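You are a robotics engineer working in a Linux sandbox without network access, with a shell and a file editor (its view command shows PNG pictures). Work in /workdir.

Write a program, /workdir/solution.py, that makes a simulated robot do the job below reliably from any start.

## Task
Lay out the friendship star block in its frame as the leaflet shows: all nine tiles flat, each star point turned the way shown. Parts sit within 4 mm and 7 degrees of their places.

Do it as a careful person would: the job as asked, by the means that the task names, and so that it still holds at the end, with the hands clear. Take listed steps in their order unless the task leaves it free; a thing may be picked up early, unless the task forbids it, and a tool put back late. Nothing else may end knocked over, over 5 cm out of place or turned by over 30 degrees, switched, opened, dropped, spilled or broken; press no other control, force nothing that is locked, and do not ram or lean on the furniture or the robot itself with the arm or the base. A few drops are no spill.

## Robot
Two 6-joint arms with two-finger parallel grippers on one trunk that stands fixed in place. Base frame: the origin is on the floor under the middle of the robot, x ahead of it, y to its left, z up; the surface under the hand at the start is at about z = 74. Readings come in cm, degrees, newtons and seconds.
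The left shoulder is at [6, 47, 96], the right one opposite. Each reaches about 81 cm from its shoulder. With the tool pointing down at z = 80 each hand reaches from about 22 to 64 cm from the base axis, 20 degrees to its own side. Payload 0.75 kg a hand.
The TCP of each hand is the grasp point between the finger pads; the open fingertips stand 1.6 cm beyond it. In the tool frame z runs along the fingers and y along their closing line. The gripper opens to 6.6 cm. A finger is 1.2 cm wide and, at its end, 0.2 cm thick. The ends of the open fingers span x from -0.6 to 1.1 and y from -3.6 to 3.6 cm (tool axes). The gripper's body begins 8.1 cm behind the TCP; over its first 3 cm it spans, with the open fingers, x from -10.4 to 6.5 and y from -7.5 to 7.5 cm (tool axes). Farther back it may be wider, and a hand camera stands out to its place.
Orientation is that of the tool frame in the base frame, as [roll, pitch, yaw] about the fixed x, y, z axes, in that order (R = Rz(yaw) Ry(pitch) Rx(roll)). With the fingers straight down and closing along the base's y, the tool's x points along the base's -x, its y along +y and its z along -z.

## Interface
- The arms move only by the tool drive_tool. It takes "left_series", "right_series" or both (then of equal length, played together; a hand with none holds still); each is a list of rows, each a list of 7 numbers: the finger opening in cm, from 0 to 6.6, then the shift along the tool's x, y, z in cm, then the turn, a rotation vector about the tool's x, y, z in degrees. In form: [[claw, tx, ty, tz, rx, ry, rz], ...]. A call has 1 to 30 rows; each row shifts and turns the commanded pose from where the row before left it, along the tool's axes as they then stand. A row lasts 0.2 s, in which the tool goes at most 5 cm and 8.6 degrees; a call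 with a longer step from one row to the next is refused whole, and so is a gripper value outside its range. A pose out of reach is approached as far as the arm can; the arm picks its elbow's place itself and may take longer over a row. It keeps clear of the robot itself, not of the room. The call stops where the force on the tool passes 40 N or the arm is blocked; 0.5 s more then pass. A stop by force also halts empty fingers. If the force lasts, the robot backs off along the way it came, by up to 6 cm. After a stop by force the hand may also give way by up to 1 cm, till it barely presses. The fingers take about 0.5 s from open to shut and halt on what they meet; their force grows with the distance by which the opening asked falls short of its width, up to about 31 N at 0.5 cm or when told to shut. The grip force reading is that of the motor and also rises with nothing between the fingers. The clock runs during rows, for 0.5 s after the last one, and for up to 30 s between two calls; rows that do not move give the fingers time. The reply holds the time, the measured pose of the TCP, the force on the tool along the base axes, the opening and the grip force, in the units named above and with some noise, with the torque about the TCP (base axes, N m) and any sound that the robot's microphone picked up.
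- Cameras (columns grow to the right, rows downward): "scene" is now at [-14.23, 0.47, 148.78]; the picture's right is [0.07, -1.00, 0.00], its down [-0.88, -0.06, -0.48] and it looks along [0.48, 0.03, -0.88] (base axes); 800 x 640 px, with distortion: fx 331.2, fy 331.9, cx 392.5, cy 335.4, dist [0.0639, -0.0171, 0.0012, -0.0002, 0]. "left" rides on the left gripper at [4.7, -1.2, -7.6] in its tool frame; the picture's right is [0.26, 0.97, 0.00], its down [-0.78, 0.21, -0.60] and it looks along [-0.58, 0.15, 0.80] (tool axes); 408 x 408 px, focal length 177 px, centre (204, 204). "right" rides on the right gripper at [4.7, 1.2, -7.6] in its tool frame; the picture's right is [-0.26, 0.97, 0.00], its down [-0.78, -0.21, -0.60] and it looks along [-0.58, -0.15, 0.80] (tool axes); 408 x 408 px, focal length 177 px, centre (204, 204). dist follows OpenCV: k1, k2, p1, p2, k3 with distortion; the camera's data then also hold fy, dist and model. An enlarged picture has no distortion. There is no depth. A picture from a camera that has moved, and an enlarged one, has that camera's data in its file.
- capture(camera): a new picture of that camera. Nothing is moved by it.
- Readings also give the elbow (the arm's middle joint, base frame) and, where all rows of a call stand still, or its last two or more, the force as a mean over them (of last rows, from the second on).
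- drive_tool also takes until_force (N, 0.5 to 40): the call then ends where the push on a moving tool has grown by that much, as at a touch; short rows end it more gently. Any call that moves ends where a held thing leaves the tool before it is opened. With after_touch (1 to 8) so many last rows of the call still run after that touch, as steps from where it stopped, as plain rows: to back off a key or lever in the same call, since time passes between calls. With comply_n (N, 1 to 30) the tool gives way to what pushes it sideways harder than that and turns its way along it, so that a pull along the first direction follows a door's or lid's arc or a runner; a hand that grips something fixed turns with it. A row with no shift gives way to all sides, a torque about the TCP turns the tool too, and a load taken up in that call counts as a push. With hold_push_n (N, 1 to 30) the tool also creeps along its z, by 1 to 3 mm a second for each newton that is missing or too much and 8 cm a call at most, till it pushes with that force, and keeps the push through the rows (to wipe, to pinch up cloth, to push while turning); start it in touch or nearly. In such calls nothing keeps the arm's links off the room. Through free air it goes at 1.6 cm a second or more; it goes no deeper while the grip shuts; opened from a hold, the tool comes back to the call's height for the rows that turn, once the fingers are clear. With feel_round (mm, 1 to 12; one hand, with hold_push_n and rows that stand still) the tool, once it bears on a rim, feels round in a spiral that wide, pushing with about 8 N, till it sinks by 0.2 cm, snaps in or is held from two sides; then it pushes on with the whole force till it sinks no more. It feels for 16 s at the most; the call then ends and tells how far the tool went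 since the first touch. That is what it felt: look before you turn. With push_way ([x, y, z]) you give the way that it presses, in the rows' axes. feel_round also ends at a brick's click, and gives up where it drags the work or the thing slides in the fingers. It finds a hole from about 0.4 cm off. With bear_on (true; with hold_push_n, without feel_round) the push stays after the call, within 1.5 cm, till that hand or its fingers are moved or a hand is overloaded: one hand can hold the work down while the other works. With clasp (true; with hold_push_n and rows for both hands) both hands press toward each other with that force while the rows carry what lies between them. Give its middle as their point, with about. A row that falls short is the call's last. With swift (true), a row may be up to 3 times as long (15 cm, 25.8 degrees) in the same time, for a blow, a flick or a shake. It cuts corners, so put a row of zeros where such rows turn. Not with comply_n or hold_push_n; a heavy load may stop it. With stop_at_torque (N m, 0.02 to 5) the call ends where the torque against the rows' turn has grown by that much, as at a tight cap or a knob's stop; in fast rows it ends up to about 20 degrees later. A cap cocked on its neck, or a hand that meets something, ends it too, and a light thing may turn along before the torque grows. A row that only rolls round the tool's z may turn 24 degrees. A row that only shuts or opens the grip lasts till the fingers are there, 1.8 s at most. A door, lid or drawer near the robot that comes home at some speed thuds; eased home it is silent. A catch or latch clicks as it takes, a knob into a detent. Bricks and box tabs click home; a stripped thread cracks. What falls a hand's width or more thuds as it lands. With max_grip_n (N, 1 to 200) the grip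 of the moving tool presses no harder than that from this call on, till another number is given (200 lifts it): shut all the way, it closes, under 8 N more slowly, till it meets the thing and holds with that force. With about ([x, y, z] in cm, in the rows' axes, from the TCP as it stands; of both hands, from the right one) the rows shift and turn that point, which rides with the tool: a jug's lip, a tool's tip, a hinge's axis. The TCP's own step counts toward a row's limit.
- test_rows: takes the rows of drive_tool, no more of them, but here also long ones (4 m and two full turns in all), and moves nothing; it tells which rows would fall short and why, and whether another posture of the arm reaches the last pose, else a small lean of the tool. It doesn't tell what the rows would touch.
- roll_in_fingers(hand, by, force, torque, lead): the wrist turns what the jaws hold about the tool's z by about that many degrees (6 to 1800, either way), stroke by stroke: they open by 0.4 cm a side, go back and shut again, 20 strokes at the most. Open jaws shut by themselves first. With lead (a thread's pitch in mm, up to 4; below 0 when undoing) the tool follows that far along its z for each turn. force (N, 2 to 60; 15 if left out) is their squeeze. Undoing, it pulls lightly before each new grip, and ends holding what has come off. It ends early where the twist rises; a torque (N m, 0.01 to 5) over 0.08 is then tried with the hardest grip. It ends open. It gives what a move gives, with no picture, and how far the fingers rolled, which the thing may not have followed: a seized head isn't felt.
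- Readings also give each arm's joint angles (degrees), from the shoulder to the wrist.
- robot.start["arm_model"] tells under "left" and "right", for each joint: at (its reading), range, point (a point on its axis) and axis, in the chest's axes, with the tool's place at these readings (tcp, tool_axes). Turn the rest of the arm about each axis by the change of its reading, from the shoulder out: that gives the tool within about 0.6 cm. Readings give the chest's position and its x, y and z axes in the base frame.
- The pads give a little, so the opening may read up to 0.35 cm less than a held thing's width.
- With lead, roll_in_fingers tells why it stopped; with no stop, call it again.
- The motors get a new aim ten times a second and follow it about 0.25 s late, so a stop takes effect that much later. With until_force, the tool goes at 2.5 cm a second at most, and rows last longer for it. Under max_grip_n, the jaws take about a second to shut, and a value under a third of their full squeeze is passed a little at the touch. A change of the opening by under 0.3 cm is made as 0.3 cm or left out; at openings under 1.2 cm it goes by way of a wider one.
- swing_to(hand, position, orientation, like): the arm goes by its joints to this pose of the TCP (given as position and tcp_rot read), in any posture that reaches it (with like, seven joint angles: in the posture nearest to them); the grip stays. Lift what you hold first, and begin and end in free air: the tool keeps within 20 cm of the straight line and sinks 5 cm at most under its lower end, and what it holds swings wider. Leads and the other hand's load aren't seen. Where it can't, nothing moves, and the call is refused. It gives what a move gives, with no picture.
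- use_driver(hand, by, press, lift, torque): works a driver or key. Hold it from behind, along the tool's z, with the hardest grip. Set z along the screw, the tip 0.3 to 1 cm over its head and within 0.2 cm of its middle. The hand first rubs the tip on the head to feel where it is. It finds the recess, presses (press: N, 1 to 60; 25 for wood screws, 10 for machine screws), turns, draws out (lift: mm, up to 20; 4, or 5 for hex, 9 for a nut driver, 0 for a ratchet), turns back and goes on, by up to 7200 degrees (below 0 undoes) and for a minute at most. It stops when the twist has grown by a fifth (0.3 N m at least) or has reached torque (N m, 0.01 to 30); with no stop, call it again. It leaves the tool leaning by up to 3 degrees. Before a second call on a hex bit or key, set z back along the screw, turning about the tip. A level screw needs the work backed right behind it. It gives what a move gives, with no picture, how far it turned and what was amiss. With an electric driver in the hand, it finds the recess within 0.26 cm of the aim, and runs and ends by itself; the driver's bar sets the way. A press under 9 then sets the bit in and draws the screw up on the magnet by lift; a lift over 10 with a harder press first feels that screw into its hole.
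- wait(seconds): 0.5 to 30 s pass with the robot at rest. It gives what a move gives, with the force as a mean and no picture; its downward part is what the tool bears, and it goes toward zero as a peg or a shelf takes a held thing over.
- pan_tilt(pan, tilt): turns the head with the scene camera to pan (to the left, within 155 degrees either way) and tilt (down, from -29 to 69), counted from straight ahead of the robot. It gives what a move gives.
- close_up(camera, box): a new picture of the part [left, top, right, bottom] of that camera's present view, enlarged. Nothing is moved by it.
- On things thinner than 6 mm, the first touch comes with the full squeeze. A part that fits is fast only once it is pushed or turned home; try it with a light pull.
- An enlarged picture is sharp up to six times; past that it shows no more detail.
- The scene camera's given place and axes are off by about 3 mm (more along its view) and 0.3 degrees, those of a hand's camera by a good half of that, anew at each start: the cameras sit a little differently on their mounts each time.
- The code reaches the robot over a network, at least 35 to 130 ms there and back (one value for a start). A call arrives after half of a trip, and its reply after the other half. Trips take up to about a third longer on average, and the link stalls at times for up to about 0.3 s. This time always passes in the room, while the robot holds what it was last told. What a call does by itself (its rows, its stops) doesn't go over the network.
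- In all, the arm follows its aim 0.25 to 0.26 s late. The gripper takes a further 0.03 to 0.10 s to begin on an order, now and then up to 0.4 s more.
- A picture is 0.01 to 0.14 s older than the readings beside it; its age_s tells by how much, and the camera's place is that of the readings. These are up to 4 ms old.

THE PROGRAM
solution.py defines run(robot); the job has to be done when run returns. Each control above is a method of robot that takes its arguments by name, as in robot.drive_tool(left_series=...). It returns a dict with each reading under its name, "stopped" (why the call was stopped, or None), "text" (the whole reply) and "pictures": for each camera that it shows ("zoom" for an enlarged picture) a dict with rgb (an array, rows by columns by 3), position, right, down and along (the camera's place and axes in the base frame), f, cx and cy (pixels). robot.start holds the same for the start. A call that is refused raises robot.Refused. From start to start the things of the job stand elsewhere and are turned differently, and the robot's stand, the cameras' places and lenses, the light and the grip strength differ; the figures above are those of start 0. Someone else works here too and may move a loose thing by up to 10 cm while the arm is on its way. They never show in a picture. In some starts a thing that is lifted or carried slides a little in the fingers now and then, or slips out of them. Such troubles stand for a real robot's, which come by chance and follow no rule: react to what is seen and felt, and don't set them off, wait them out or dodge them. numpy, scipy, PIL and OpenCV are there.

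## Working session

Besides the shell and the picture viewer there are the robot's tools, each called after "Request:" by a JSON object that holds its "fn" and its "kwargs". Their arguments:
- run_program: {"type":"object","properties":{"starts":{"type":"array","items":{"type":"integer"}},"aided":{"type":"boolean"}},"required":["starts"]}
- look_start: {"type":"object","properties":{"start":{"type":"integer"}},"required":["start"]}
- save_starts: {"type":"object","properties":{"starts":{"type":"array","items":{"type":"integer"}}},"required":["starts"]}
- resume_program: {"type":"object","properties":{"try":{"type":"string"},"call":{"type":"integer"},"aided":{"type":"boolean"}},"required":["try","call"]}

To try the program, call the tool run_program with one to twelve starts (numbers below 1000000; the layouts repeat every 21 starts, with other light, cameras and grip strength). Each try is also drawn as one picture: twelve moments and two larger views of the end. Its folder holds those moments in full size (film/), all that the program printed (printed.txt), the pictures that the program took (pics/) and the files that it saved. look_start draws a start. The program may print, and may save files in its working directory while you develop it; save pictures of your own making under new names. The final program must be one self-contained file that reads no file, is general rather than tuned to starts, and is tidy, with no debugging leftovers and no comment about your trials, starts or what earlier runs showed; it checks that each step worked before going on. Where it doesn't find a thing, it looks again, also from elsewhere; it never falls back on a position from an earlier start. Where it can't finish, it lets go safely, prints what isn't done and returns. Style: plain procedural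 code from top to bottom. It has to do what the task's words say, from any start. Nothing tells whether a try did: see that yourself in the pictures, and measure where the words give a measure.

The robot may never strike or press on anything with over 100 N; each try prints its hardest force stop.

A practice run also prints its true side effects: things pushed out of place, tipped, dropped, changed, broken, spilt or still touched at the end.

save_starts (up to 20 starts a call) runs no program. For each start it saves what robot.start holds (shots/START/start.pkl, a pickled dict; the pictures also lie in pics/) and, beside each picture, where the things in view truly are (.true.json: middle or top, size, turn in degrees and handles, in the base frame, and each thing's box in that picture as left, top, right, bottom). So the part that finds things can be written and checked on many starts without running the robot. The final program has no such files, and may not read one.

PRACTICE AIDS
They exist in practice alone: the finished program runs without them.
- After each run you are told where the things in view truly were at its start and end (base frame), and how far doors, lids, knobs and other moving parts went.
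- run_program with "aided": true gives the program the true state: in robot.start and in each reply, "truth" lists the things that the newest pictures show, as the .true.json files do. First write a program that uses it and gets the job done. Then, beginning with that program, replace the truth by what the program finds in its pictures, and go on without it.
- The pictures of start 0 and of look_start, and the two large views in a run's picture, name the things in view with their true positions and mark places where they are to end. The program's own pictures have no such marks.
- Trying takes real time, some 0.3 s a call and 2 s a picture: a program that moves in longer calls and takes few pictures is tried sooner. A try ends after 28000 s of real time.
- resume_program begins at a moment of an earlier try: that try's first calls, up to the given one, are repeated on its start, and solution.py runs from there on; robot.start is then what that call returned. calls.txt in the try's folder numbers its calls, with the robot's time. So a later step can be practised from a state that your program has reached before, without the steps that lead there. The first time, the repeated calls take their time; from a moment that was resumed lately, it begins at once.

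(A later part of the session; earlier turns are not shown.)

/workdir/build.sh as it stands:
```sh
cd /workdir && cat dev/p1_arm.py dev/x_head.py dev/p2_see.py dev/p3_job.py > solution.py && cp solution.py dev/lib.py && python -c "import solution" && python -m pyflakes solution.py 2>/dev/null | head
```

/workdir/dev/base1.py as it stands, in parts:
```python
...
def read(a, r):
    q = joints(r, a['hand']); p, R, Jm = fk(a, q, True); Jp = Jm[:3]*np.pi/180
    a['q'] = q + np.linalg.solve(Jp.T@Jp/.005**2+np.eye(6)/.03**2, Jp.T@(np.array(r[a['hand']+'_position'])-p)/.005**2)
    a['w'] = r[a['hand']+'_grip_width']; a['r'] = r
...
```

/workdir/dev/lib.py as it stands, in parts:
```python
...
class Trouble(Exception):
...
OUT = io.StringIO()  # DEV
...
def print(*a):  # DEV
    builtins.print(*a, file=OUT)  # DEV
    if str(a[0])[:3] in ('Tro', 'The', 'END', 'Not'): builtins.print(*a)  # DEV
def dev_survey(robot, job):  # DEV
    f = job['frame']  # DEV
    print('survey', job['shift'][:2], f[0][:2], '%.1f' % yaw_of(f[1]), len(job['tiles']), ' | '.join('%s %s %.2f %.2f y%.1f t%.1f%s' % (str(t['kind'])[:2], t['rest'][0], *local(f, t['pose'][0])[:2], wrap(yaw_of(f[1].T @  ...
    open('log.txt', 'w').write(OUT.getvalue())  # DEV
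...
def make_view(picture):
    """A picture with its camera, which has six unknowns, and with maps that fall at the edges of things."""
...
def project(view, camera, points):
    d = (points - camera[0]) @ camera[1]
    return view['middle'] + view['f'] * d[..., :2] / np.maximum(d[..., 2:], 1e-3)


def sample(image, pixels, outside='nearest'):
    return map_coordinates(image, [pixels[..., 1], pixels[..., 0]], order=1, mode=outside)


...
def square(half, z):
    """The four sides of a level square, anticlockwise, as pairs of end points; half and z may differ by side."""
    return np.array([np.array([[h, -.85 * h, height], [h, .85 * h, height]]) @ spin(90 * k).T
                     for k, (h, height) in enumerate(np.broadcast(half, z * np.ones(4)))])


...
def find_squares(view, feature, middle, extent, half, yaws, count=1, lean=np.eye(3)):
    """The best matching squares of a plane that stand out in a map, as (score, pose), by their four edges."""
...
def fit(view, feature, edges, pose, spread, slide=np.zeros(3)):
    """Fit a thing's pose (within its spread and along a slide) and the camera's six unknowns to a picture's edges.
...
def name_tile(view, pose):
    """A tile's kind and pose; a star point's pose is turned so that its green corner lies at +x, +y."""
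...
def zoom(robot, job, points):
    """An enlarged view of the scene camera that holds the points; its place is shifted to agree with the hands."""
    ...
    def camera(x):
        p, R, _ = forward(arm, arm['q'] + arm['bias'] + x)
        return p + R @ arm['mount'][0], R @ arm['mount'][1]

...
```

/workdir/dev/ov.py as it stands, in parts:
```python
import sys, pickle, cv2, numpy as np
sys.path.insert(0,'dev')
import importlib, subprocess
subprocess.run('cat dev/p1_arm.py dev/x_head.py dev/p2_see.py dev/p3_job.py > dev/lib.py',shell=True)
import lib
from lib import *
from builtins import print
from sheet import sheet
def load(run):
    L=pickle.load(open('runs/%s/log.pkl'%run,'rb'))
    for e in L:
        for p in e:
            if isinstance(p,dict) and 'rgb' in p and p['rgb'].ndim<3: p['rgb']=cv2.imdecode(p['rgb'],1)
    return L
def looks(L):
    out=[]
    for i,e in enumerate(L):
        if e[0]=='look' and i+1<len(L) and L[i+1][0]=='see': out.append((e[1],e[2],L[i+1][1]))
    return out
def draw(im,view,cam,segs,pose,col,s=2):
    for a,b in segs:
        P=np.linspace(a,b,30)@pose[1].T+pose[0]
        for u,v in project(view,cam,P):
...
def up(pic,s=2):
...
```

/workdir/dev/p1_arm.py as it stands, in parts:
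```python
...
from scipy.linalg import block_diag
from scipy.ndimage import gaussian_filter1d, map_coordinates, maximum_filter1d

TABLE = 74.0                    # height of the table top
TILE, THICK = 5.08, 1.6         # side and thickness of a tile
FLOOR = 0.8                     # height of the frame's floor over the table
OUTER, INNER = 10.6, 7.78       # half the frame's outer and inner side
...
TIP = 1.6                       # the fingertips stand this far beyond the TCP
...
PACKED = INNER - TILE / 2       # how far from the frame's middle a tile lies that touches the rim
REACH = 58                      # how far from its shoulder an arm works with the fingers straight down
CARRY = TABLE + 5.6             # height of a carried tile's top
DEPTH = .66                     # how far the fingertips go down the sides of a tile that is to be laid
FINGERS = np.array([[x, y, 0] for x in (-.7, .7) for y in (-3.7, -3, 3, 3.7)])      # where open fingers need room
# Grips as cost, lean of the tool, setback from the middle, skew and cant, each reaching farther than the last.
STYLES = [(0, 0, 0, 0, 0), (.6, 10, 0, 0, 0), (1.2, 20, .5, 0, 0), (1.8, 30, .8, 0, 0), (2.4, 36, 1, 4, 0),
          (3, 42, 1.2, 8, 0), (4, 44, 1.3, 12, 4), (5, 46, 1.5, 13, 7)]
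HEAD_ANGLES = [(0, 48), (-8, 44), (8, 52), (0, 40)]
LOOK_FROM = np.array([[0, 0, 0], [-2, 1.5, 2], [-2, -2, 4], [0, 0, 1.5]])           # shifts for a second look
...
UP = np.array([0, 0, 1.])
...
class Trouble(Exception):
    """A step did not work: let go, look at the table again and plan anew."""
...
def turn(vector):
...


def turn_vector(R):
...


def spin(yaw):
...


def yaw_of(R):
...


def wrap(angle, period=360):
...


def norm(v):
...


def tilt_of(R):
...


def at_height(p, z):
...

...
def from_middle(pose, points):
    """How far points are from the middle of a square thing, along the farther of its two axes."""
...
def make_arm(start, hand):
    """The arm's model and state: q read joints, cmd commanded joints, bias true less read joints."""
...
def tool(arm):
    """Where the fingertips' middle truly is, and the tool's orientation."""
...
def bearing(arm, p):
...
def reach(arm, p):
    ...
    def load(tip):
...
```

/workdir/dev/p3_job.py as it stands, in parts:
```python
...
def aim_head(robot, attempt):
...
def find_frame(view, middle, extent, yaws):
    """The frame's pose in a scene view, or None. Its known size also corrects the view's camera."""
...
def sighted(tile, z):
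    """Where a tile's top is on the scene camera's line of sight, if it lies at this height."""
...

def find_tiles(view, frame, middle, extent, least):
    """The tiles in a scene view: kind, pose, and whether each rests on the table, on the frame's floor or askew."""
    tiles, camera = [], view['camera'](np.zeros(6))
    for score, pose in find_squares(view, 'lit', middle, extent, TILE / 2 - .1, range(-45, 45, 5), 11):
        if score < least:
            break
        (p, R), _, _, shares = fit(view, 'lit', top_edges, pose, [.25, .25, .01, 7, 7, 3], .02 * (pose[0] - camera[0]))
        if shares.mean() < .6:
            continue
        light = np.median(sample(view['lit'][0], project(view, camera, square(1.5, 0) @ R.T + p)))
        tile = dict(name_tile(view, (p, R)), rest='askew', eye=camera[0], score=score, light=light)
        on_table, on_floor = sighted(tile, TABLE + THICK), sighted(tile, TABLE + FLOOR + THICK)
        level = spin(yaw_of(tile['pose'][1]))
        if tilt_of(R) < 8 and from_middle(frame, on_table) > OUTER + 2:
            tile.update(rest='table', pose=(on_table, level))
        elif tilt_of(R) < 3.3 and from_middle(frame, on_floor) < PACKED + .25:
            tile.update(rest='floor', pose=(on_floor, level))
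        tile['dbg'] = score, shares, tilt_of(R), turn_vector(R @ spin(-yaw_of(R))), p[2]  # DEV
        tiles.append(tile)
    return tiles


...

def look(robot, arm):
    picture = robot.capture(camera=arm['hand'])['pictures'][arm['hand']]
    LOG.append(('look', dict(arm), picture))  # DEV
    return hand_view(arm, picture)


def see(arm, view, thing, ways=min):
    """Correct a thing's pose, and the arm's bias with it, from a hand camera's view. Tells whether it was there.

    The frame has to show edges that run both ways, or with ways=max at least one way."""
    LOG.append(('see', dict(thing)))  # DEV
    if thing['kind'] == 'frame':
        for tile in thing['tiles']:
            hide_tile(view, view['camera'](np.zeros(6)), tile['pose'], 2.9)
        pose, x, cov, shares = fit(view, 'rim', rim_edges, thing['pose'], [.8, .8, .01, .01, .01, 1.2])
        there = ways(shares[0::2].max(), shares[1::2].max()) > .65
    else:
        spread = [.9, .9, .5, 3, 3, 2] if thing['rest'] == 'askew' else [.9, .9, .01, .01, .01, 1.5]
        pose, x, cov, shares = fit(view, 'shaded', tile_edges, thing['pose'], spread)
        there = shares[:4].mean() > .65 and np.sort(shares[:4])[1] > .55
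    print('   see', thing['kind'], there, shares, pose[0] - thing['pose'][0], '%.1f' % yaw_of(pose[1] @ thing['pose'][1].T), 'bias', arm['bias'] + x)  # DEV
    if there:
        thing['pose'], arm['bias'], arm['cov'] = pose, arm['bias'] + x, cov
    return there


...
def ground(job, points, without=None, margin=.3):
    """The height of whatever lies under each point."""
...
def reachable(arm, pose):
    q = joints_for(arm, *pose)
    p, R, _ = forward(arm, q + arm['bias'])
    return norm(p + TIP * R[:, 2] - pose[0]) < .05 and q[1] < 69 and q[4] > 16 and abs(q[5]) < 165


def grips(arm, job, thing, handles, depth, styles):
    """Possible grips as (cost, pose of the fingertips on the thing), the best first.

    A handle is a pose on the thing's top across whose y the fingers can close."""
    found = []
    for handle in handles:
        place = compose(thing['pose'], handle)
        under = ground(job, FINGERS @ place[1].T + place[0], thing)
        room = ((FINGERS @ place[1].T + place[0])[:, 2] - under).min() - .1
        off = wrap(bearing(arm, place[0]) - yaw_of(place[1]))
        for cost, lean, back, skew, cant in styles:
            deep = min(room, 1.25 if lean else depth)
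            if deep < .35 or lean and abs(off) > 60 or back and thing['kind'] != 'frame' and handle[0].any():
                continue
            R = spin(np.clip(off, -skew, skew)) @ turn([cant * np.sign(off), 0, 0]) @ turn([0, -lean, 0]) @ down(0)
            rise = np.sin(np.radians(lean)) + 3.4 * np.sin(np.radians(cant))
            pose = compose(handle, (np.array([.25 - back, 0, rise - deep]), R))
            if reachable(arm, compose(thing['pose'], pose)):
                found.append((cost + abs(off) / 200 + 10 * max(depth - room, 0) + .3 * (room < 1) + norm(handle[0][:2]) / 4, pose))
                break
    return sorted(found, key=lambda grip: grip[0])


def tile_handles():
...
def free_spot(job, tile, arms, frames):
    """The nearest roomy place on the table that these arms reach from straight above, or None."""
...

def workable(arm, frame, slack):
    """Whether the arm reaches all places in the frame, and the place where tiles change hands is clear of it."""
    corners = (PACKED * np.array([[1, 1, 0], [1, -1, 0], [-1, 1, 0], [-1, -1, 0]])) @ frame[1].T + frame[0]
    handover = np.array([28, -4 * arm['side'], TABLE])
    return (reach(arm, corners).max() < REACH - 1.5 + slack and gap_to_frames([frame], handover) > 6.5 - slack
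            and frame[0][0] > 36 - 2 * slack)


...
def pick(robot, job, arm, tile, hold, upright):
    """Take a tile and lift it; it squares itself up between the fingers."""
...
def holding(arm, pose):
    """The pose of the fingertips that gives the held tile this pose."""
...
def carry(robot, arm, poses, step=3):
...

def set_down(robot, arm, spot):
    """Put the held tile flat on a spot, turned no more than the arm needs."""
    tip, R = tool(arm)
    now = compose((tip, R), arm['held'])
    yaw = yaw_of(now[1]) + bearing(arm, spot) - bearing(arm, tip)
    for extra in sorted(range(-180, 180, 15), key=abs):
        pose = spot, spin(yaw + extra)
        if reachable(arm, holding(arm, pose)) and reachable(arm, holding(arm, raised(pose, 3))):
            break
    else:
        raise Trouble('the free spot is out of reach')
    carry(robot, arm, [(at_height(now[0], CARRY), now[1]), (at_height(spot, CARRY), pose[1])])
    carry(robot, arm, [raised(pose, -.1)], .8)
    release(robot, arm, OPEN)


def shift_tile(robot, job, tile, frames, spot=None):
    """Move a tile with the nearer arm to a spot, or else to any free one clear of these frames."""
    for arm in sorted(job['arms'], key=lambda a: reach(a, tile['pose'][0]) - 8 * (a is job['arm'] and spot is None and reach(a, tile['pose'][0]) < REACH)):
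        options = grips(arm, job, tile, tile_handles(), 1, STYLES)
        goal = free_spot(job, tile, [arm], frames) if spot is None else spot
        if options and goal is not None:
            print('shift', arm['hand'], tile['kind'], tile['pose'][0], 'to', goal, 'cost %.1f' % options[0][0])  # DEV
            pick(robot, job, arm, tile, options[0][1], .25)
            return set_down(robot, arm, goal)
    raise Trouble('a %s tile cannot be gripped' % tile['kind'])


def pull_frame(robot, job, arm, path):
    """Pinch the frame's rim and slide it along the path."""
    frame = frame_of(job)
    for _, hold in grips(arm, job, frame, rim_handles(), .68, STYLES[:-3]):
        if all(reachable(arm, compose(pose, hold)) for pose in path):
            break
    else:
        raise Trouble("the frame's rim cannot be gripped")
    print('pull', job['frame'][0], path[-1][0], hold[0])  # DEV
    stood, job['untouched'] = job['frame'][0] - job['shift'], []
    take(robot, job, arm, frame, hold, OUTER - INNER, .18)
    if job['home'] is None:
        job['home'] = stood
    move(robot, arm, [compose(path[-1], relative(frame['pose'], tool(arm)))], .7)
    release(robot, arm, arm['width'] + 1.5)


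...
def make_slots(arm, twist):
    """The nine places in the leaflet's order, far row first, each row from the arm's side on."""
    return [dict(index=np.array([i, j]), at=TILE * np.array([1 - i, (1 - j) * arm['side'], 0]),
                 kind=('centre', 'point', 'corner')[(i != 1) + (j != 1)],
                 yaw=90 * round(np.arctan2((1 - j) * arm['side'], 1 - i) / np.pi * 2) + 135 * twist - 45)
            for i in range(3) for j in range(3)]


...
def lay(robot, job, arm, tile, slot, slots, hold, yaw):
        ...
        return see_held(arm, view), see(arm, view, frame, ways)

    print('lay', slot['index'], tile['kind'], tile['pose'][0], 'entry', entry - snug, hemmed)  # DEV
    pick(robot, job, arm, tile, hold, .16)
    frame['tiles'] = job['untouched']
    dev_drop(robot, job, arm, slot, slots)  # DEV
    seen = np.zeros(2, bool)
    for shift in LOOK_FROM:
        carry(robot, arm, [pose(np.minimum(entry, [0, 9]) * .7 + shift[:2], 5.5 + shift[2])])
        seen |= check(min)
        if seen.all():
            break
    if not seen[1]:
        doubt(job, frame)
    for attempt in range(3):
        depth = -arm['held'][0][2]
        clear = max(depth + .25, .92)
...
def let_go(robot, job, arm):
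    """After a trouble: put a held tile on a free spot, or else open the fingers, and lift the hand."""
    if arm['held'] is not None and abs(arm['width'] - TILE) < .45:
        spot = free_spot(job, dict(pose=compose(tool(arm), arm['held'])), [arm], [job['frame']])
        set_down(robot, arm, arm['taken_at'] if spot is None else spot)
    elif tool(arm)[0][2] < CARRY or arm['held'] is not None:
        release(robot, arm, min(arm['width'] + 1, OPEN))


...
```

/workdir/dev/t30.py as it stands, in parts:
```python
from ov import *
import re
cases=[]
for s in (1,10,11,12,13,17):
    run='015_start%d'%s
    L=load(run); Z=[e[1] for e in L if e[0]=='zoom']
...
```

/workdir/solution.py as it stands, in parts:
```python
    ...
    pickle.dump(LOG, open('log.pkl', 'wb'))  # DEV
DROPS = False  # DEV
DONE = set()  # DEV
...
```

```bash
cd /workdir && cp dev/p3_job.py dev/p3_job.v4.py && python - <<'EOF'
s=open('dev/p3_job.py').read()
a=s.index('def find_tiles('); b=s.index('def look(')
new='''def make_tile(view, frame, pose, score):
    """A tile from a scene view: kind, pose, and whether it rests on the table, on the frame's floor or askew."""
    (p, R), camera = pose, view['camera'](np.zeros(6))
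    light = np.median(sample(view['lit'][0], project(view, camera, square(1.5, 0) @ R.T + p)))
    tile = dict(name_tile(view, pose), rest='askew', eye=camera[0], score=score, light=light)
    on_table, on_floor = sighted(tile, TABLE + THICK), sighted(tile, TABLE + FLOOR + THICK)
    level = spin(yaw_of(tile['pose'][1]))
    if tilt_of(R) < 5 and from_middle(frame, on_table) > OUTER + 2:
        tile.update(rest='table', pose=(on_table, level))
    elif tilt_of(R) < 3.3 and from_middle(frame, on_floor) < PACKED + .25:
        tile.update(rest='floor', pose=(on_floor, level))
    tile['dbg'] = score, np.ones(4), tilt_of(R), turn_vector(R @ spin(-yaw_of(R))), p[2]  # DEV
    return tile


def find_tiles(view, frame, middle, extent):
    """The tiles in a scene view, without the faint squares that are printed on the leaflet."""
    tiles, eye = [], view['camera'](np.zeros(6))[0]
    for score, pose in find_squares(view, 'lit', middle, extent, TILE / 2 - .1, range(-45, 45, 5), 11):
        if score > (.55 if pose[0][0] < LEAFLET else .85):
            pose, _, _, shares = fit(view, 'lit', top_edges, pose, [.25, .25, .01, 7, 7, 3], .02 * (pose[0] - eye))
            if shares.mean() > .6:
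                tiles.append(make_tile(view, frame, pose, score))
    return tiles


def full_set(tiles):
    return [[t['kind'] for t in tiles].count(kind) for kind in KINDS] == [1, 4, 4]


def same(tile, other):
    p, R = other['pose']
    return (tile['kind'] == other['kind'] and norm(sighted(tile, p[2]) - p) < .9
            and abs(wrap(yaw_of(R.T @ tile['pose'][1]), 90)) < 9)


def find_stray(robot, job, place, known):
    """Look closely round a place for the tile that the known ones lack. It may lean steeply, or lie on them."""
    def new(tiles):
        return sorted((t for t in tiles if full_set(known + [t]) and not any(same(t, other) for other in known)),
                      key=lambda t: -t['score'])

    view = zoom(robot, job, square(13, 0).reshape(-1, 3) + place)
    squares = [found for lean in LEANS for found in find_squares(
        view, 'lit', at_height(place, TABLE + 3), (6, 6), TILE / 2 - .1, range(-45, 45, 5), 3, turn(lean))]
    fitted = []
    for tile in new(make_tile(view, job['frame'], pose, score) for score, pose in squares)[:8]:
        slide = .01 * (tile['pose'][0] - tile['eye'])
        pose, _, _, shares = fit(view, 'shaded', tile_edges, tile['pose'], [.2, .2, .01, 4, 4, 3], slide)
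        fitted.append(make_tile(view, job['frame'], pose, (tile['score'] + shares.sum() / max(len(shares), 5)) / 2))
    print('stray', place, [(t['kind'], '%.2f' % t['score'], t['pose'][0]) for t in new(fitted)[:2]])  # DEV
    return next((t for t in new(fitted) if t['score'] > .68), None)


def settle(job, tile):
    """Slide a tile along its line of sight till it rests on what lies under it."""
    underside = np.mgrid[-2:3, -2:3, -1:0].reshape(3, -1).T * [1.1, 1.1, THICK] @ tile['pose'][1].T
    for z in TABLE + THICK + np.arange(0, 3, .05):
        points = underside + sighted(tile, z)
        if (points[:, 2] > ground(job, points, tile, -.3) - .05).all():
            break
    if tile['rest'] == 'askew' or z > tile['pose'][0][2] + .5:
        tile.update(rest='askew', pose=(sighted(tile, z), tile['pose'][1]))
    print('settled', tile['kind'], tile['rest'], tile['pose'][0], turn_vector(tile['pose'][1] @ spin(-yaw_of(tile['pose'][1]))), '%.1f' % wrap(yaw_of(tile['pose'][1]), 90), 'score %.2f' % tile['score'])  # DEV


def survey(robot, job):
    """Find the frame and the tiles with the scene camera, from other head angles too if any is missing.

    Where the tile last carried has come to lie on others and hides them, those are taken as they lay before."""
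    for attempt in range(len(HEAD_ANGLES)):
        if attempt:
            job['scene'] = aim_head(robot, attempt)
        wide = zoom(robot, job, [[x, y, TABLE] for x in (22, 80) for y in (-60, 60)])
        rough = find_frame(wide, (50, 0), (24, 36), job['yaw'] + np.arange(-45, 45, 3))
        if rough is None:
            continue
        near = zoom(robot, job, square(17, 0).reshape(-1, 3) + rough[0])
        frame = find_frame(near, rough[0], (1, 1), [yaw_of(rough[1])])
        if frame is None:
            continue
        outside = find_tiles(wide, frame, np.array([50, 0, TABLE + THICK]), (28, 58))
        inside = find_tiles(near, frame, frame[0] + (FLOOR + THICK) * UP, (13, 13))
        light = max([t['light'] for t in outside + inside], default=0)
        inside = [t for t in inside if t['light'] > .72 * light and from_middle(frame, t['pose'][0]) < OUTER + 2]
        outside = [t for t in outside if from_middle(frame, t['pose'][0]) > OUTER
                   and all(norm(sighted(u, t['pose'][0][2]) - t['pose'][0]) > 3 for u in inside)]
        tiles, known = sorted(inside + outside, key=lambda t: -t['score'])[:9], job['untouched']
        job.update(frame=frame, yaw=yaw_of(frame[1]), tiles=tiles)
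        dev_survey(robot, job)  # DEV
        if full_set(tiles) and pdist([t['pose'][0][:2] for t in tiles]).min() > TILE - .3:
            for tile in [t for t in tiles if t['rest'] == 'askew']:
                tile.update(find_stray(robot, job, tile['pose'][0], [t for t in tiles if t is not tile]) or {})
                settle(job, tile)
            return
        if attempt and known:
            changed = [t for t in tiles if not any(same(t, other) for other in known)]
            hidden = sorted(known, key=lambda other: max([t['score'] for t in tiles if same(t, other)], default=0))
            for suspect in changed + hidden[:3]:
                stray = find_stray(robot, job, suspect['pose'][0], known)
                if stray:
                    job['tiles'] = known + [stray]
                    return settle(job, stray)
    raise Trouble('the frame and nine tiles are not all seen')


'''
s=s[:a]+new+s[b:]

s=s.replace('''def workable(arm, frame, slack):''','''def route(job, arm, goal):
    """Poses on a short way to a goal that takes the held tile round the other tiles rather than over them."""
    points = np.mgrid[29:64:3, -48:49:3].reshape(2, -1).T
    points = np.vstack([tool(arm)[0][:2], goal[0][:2], points[reach(arm, points) < REACH - 2]])
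    ways = points - points[:, None]
    cost = norm(ways) + 3
    for tile in job['untouched']:
        offset = tile['pose'][0][:2] - points[:, None]
        along = np.clip((offset * ways).sum(-1) / (norm(ways) ** 2 + 1e-9), 0, 1)
        cost += 4 * np.maximum(6.5 - norm(offset - along[..., None] * ways), 0) ** 2
    onward = dijkstra(cost, indices=1, return_predecessors=True)[1]
    poses, k = [], onward[0]
    while k != 1:
        pose = at_height(points[k], CARRY), spin(bearing(arm, points[k]) - bearing(arm, goal[0])) @ goal[1]
        poses += [pose] * reachable(arm, holding(arm, pose))
        k = onward[k]
    print('   route', points[0], [p[:2] for p, _ in poses], points[1])  # DEV
    return poses + [goal]


def workable(arm, frame, slack):''')
s=s.replace('''    return norm(p + TIP * R[:, 2] - pose[0]) < .05 and q[1] < 69 and q[4] > 16 and abs(q[5]) < 165''','''    return bool(norm(p + TIP * R[:, 2] - pose[0]) < .05 and q[1] < 69 and q[4] > 16 and abs(q[5]) < 165)''')
s=s.replace('def set_down(robot, arm, spot):','def set_down(robot, job, arm, spot):')
s=s.replace("carry(robot, arm, [(at_height(now[0], CARRY), now[1]), (at_height(spot, CARRY), pose[1])])","carry(robot, arm, [(at_height(now[0], CARRY), now[1])] + route(job, arm, (at_height(spot, CARRY), pose[1])))")
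s=s.replace("set_down(robot, arm, arm['taken_at']","set_down(robot, job, arm, arm['taken_at']")
a=s.index('def shift_tile('); b=s.index('def pull_frame(')
s=s[:a]+'''def shift_tile(robot, job, wanted, frames, spot=None):
    """Move a tile to a spot, or else to a free one clear of these frames. If it is hemmed in, move a neighbour."""
    for tile in sorted(job['tiles'], key=lambda t: norm(t['pose'][0] - wanted['pose'][0])):
        p, R = tile['pose']
        covered = ground(job, square(2.2, 0).reshape(-1, 3) @ R.T + p, tile, 0).max() > p[2] + 1
        if tile is not wanted and (covered or norm(p - wanted['pose'][0]) > 9):
            continue
        preferred = job['arm'] if spot is None and reach(job['arm'], p) < REACH else None
        for arm in sorted(job['arms'], key=lambda a: reach(a, p) - 8 * (a is preferred)):
            options = grips(arm, job, tile, tile_handles(), FIRM, STYLES)
            goal = spot if tile is wanted and spot is not None else free_spot(job, tile, [arm], frames)
            if options and goal is not None:
                print('shift', arm['hand'], tile['kind'], tile['pose'][0], 'to', goal, 'cost %.1f' % options[0][0], tile is wanted)  # DEV
                pick(robot, job, arm, tile, options[0][1], .25)
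                return set_down(robot, job, arm, goal)
    raise Trouble('a %s tile cannot be gripped' % wanted['kind'])


'''+s[b:]
s=s.replace("carry(robot, arm, [pose(np.minimum(entry, [0, 9]) * .7 + shift[:2], 5.5 + shift[2])])","carry(robot, arm, route(job, arm, pose(np.minimum(entry, [0, .7 * entry[1]]) + shift[:2], 5.5 + shift[2])))")
s=s.replace("kind=('centre', 'point', 'corner')[(i != 1) + (j != 1)],","kind=KINDS[(i != 1) + (j != 1)],")
s=s.replace("""                found.append((cost + abs(off) / 200 + 10 * max(depth - room, 0) + .3 * (room < 1) + norm(handle[0][:2]) / 4, pose))""","""                cramped = 10 * max(depth - room, 0) + .3 * (room < 1)
                found.append((cost + cramped + abs(off) / 200 + norm(handle[0][:2]) / 4, pose))""")
open('dev/p3_job.py','w').write(s)
s=open('dev/p1_arm.py').read()
s=s.replace("maximum_filter1d\n","maximum_filter1d\nfrom scipy.sparse.csgraph import dijkstra\nfrom scipy.spatial.distance import pdist\n",1)
s=s.replace("FINGERS = ","FIRM = 1.1                      # ... and of one that is only moved\nFINGERS = ",1)
s=s.replace("TILE, THICK =","LEAFLET = 69                    # the leaflet shows behind this x\nKINDS = 'centre', 'point', 'corner'\nTILE, THICK =",1)
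s=s.replace("HEAD_ANGLES = ","LEANS = [[x, y, 0] for x in range(-30, 31, 10) for y in range(-30, 31, 10) if np.hypot(x, y) < 33]  # of a stray tile\nHEAD_ANGLES = ",1)
open('dev/p1_arm.py','w').write(s)
EOF
sh build.sh
cat > dev/t34.py <<'EOF'
from ov import *
from multiprocessing import Pool
cases=pickle.load(open('dev/lean.pkl','rb'))
start=pickle.load(open('shots/0/start.pkl','rb'))
arms=[make_arm(start,h) for h in ('left','right')]
def one(c):
    lib.zoom=lambda robot,job,points: make_view(dict(c['Z'][2],position=c['Z'][2]['position']+c['shift']))
    known=c['known']
    job=dict(frame=c['frame'],tiles=known,untouched=known)
    t=find_stray(None,job,at_height(c['p'],76)+[1,1,0],known)
    tr=c['truth']
    if t is None: return 'NONE %s %s'%(c['run'],lib.OUT.getvalue().splitlines()[-1])
    job['tiles']=known+[t]; settle(job,t)
    p,R=t['pose']; ctr=p-.8*R[:,2]-c['shift']
    g=[grips(a,job,t,tile_handles(),FIRM,STYLES) for a in arms]
    # a false stray: the same search with the true one known and another missing
    k2=[dict(u) for u in known if norm(u['pose'][0]-p)<20 ]+[t]
    fs=lib.full_set; lib.full_set=lambda tiles:True
    find_stray(None,job,at_height(c['p'],76)+[1,1,0],k2); lib.full_set=fs
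    return '%s %s tilt %d/%.0f yaw %.0f d %s sc %.2f grips %s | false %s'%(c['run'],t['rest'],tr['tilt'],tilt_of(R),wrap(yaw_of(R)-tr['yaw'],90),ctr-tr['centre'],t['score'],['%.1f'%x[0][0] if x else '-' for x in g],lib.OUT.getvalue().splitlines()[-1].split('[(')[-1][:18])
with Pool(2) as p: R=p.map(one,cases)
for r in R: print(r)
EOF
OMP_NUM_THREADS=1 python dev/t34.py
```

```text
start0 askew tilt 21/20 yaw -2 d [-1.13 -0.62  0.2 ] sc 0.87 grips ['0.2', '0.1'] | false 'point', '0.69', a
start0 askew tilt 24/23 yaw -2 d [-1.19 -0.35 -0.09] sc 0.90 grips ['-', '0.4'] | false 'point', '0.80', a
start0 askew tilt 20/21 yaw 2 d [-1.08 -0.89 -0.1 ] sc 0.93 grips ['0.0', '-'] | false None, '0.66', arra
start0 askew tilt 16/9 yaw -4 d [-2.3  -0.17  0.81] sc 0.90 grips ['-', '0.1'] | false 'corner', '0.69', 
start10 askew tilt 30/29 yaw 0 d [-0.29 -0.94 -0.15] sc 0.89 grips ['0.4', '-'] | false 'corner', '0.67', 
start10 askew tilt 22/20 yaw -3 d [-0.24 -0.6  -0.2 ] sc 0.94 grips ['2.6', '0.0'] | false 'corner', '0.67', 
start10 table tilt 0/0 yaw -0 d [-0.42 -0.76  0.  ] sc 1.00 grips ['0.4', '3.1'] | false None, '0.57', arra
start10 askew tilt 20/20 yaw 1 d [-0.35 -0.61 -0.  ] sc 1.00 grips ['3.2', '0.1'] | false None, '0.67', arra
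start11 askew tilt 31/29 yaw 0 d [ 0.13 -0.37 -0.25] sc 0.97 grips ['-', '0.4'] | false None, '0.60', arra
start11 askew tilt 26/26 yaw -0 d [ 0.05 -0.14 -0.12] sc 0.86 grips ['-', '-'] | false 'point', '0.66', a
start11 askew tilt 23/23 yaw 3 d [-0.05 -0.36 -0.04] sc 0.94 grips ['0.2', '-'] | false 'centre', '0.72', 
start11 askew tilt 23/23 yaw -1 d [-0.2  -0.37 -0.19] sc 0.84 grips ['0.2', '-'] | false 'point', '0.62', a
start11 table tilt 0/0 yaw -0 d [-0.05 -0.25  0.  ] sc 1.00 grips ['0.0', '0.4'] | false 'corner', '0.67', 
start13 askew tilt 25/23 yaw 3 d [-0.25  0.33 -0.03] sc 0.77 grips ['-', '0.1'] | false 'point', '0.71', a
start13 askew tilt 26/17 yaw 1 d [-0.51  0.84 -0.17] sc 0.83 grips ['-', '0.2'] | false 'corner', '0.71', 
start13 askew tilt 0/0 yaw 0 d [-0.12  0.42 -0.  ] sc 0.89 grips ['0.2', '-'] | false 'point', '0.71', a
start14 askew tilt 25/25 yaw 3 d [-0.59 -0.01 -0.17] sc 0.97 grips ['-', '0.3'] | false 'corner', '0.68', 
start14 askew tilt 27/25 yaw 1 d [-0.66 -0.33  0.18] sc 0.89 grips ['0.1', '-'] | false 'centre', '0.66', 
start14 askew tilt 26/24 yaw 3 d [-0.63 -0.01  0.02] sc 0.91 grips ['-', '0.1'] | false None, '0.71', arra
start14 table tilt 0/0 yaw 0 d [-0.81 -0.11  0.  ] sc 0.99 grips ['0.5', '2.0'] | false 'corner', '0.71', 
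start18 askew tilt 0/0 yaw -1 d [ 0.48  0.23 -0.  ] sc 0.91 grips ['-', '0.1'] | false 'corner', '0.78', 
start18 askew tilt 26/27 yaw -4 d [ 0.73  0.03 -0.11] sc 0.89 grips ['0.9', '-'] | false 'centre', '0.67', 
start18 askew tilt 21/22 yaw 0 d [0.6  0.18 0.06] sc 1.00 grips ['0.4', '0.1'] | false None, '0.66', arra
start18 askew tilt 31/30 yaw -1 d [ 0.72  0.17 -0.09] sc 0.85 grips ['-', '0.3'] | false None, '0.61', arra
start2 askew tilt 20/20 yaw -1 d [ 0.03 -0.16 -0.1 ] sc 0.88 grips ['0.2', '-'] | false 'corner', '0.66', 
NONE start2 stray [ 51.19 -30.08  76.  ] [('corner', '0.67', array([ 50.77, -31.98,  76.37])), ('corner', '0.62', array([ 50.94, -32.03,  76.21]))]
start2 askew tilt 19/19 yaw 1 d [ 0.17 -0.2  -0.1 ] sc 0.94 grips ['0.2', '0.0'] | false 'corner', '0.64', 
start3 askew tilt 25/24 yaw 1 d [0.07 0.33 0.02] sc 0.95 grips ['0.2', '5.8'] | false 'corner', '0.70', 
start3 askew tilt 19/19 yaw -1 d [0.02 0.05 0.05] sc 0.93 grips ['2.5', '0.1'] | false 'corner', '0.75', 
start3 askew tilt 22/20 yaw 1 d [ 0.07  0.31 -0.1 ] sc 0.90 grips ['1.6', '-'] | false 'point', '0.77', a
start3 askew tilt 18/19 yaw -1 d [ 0.14  0.23 -0.01] sc 1.00 grips ['0.0', '0.1'] | false None, '0.59', arra
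start4 askew tilt 22/22 yaw 3 d [ 0.19  0.39 -0.09] sc 0.91 grips ['-', '0.2'] | false 'corner', '0.65', 
start4 askew tilt 26/26 yaw 1 d [-0.02  0.33 -0.07] sc 0.84 grips ['0.2', '-'] | false 'corner', '0.66', 
start4 askew tilt 0/18 yaw -3 d [-0.37  0.06  0.09] sc 0.87 grips ['0.2', '-'] | false None, '0.70', arra
start4 askew tilt 22/20 yaw -2 d [ 0.18  0.57 -0.15] sc 0.93 grips ['-', '0.1'] | false 'point', '0.65', a
start5 askew tilt 20/34 yaw 5 d [-1.17 -0.51  0.34] sc 0.90 grips ['0.3', '-'] | false 'corner', '0.65', 
start5 askew tilt 18/19 yaw -1 d [-0.66  0.15 -0.  ] sc 0.91 grips ['-', '0.2'] | false None, '0.65', arra
start5 askew tilt 29/31 yaw -7 d [-1.22 -0.22  0.41] sc 0.88 grips ['0.3', '-'] | false None, '0.69', arra
start5 askew tilt 21/21 yaw 1 d [-0.75  0.21  0.05] sc 0.92 grips ['4.1', '0.1'] | false 'corner', '0.66', 
start8 askew tilt 23/22 yaw 3 d [ 0.33 -0.48  0.61] sc 0.80 grips ['0.2', '0.0'] | false None, '0.70', arra
start8 askew tilt 17/16 yaw 1 d [ 0.46 -0.57  0.08] sc 0.90 grips ['-', '0.2'] | false 'point', '0.71', a
start8 askew tilt 20/21 yaw 0 d [ 0.74 -0.57 -0.15] sc 0.87 grips ['0.2', '2.6'] | false 'point', '0.73', a
start9 askew tilt 26/24 yaw -3 d [ 0.13  1.1  -0.18] sc 0.76 grips ['-', '0.4'] | false 'point', '0.71', a
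start9 askew tilt 26/26 yaw -2 d [ 0.24  0.66 -0.07] sc 0.94 grips ['0.0', '4.1'] | false 'corner', '0.65', 
```

```bash
cd /workdir && python - <<'EOF'
s=open('dev/p3_job.py').read()
s=s.replace('''    squares = [found for lean in LEANS for found in find_squares(
        view, 'lit', at_height(place, TABLE + 3), (6, 6), TILE / 2 - .1, range(-45, 45, 5), 3, turn(lean))]
    fitted = []
    for tile in new(make_tile(view, job['frame'], pose, score) for score, pose in squares)[:8]:
        slide = .01 * (tile['pose'][0] - tile['eye'])
        pose, _, _, shares = fit(view, 'shaded', tile_edges, tile['pose'], [.2, .2, .01, 4, 4, 3], slide)
        fitted.append(make_tile(view, job['frame'], pose, (tile['score'] + shares.sum() / max(len(shares), 5)) / 2))
    print('stray', place, [(t['kind'], '%.2f' % t['score'], t['pose'][0]) for t in new(fitted)[:2]])  # DEV
    return next((t for t in new(fitted) if t['score'] > .68), None)
''','''    eye, rough, fitted = view['camera'](np.zeros(6))[0], [], []
    for lean in LEANS:
        squares = find_squares(view, 'lit', at_height(place, TABLE + 3), (7, 7), TILE / 2 - .1, YAWS, 3, turn(lean))
        rough += [dict(name_tile(view, pose), eye=eye, score=score) for score, pose in squares]
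    for tile in new(rough)[:10]:
        slide = .01 * (tile['pose'][0] - eye)
        pose, _, _, shares = fit(view, 'shaded', tile_edges, tile['pose'], [.2, .2, .01, 4, 4, 3], slide)
        fitted.append(make_tile(view, job['frame'], pose, (tile['score'] + shares.sum() / max(len(shares), 5)) / 2))
    print('stray', place, [(t['kind'], '%.2f' % t['score'], t['pose'][0]) for t in new(fitted)[:2]])  # DEV
    return [t for t in new(fitted) if t['score'] > .66][:1]
''')
s=s.replace("TILE / 2 - .1, range(-45, 45, 5), 11)","TILE / 2 - .1, YAWS, 11)")
s=s.replace('''    """Look closely round a place for the tile that the known ones lack. It may lean steeply, or lie on them."""''','''    """Look closely round a place for the tile that the known ones lack, and give it in a list if it is there.

    It may lean steeply, or lie on the others."""''')
s=s.replace('''                tile.update(find_stray(robot, job, tile['pose'][0], [t for t in tiles if t is not tile]) or {})
''','''                tile.update(*find_stray(robot, job, tile['pose'][0], [t for t in tiles if t is not tile]))
''')
s=s.replace('''            for suspect in changed + hidden[:3]:
                stray = find_stray(robot, job, suspect['pose'][0], known)
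                if stray:
                    job['tiles'] = known + [stray]
                    return settle(job, stray)
''','''            strays = [t for other in changed[:2] + hidden[:2] for t in find_stray(robot, job, other['pose'][0], known)]
            if strays:
                job['tiles'] = known + [max(strays, key=lambda t: t['score'])]
                return settle(job, job['tiles'][-1])
''')
open('dev/p3_job.py','w').write(s)
s=open('dev/p1_arm.py').read()
s=s.replace("LEANS = ","YAWS = range(-45, 45, 5)        # how a tile may be turned, and how a stray one may lean\nLEANS = ",1).replace("  # of a stray tile","")
open('dev/p1_arm.py','w').write(s)
s=open('dev/t34.py').read()
s=s.replace("if t is None: return","if not t: return").replace("    job['tiles']=known+[t]","    t=t[0]; job['tiles']=known+[t]").replace("at_height(c['p'],76)+[1,1,0]","at_height(c['truth']['centre'],76)+[2,2,0]")
a=s.index("    # a false"); b=s.index("    return '%s %s tilt")
s=s[:a]+s[b:]
s=s.replace(" | false %s'","'").replace(",lib.OUT.getvalue().splitlines()[-1].split('[(')[-1][:18])",")")
s=s.replace("for r in R: print(r)","""import re
for r in R:
    m=re.search(r'tilt (\\d+)/(\\d+) yaw (\\S+) d .* (\\S+) *\\] sc',r)
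    if not m or abs(int(m[1])-int(m[2]))>3 or abs(int(m[3]))>4 or abs(float(m[4]))>.25: print(r)""")
open('dev/t34.py','w').write(s)
EOF
sh build.sh; OMP_NUM_THREADS=1 python dev/t34.py
```

```text
start0 askew tilt 16/14 yaw -0 d [-1.57 -0.53  0.27] sc 0.90 grips ['-', '0.1']
start11 askew tilt 31/25 yaw 5 d [-0.26  0.02  0.22] sc 0.88 grips ['-', '0.1']
start13 askew tilt 26/17 yaw 0 d [-0.51  0.85 -0.17] sc 0.84 grips ['-', '0.2']
start14 askew tilt 25/15 yaw 5 d [-0.71  0.18  0.03] sc 0.93 grips ['-', '0.1']
start2 askew tilt 38/29 yaw -1 d [6.96 1.83 0.95] sc 0.67 grips ['-', '0.6']
start5 askew tilt 20/34 yaw 5 d [-1.15 -0.53  0.34] sc 0.88 grips ['0.3', '-']
start8 askew tilt 23/31 yaw -0 d [ 0.72 -0.45  0.27] sc 0.79 grips ['0.2', '0.1']
```

```bash
cd /workdir && sed -i "s/spread = \[.9, .9, .5, 3, 3, 2\] if/spread = [.9, .9, .4, 5, 5, 4] if/" dev/p3_job.py && sh build.sh && sed -i 's/^DROPS = False/DROPS = True; TROUBLES = 22/' solution.py && grep -n "^DROPS" solution.py
```

```text
273:DROPS = True; TROUBLES = 22  # DEV
```

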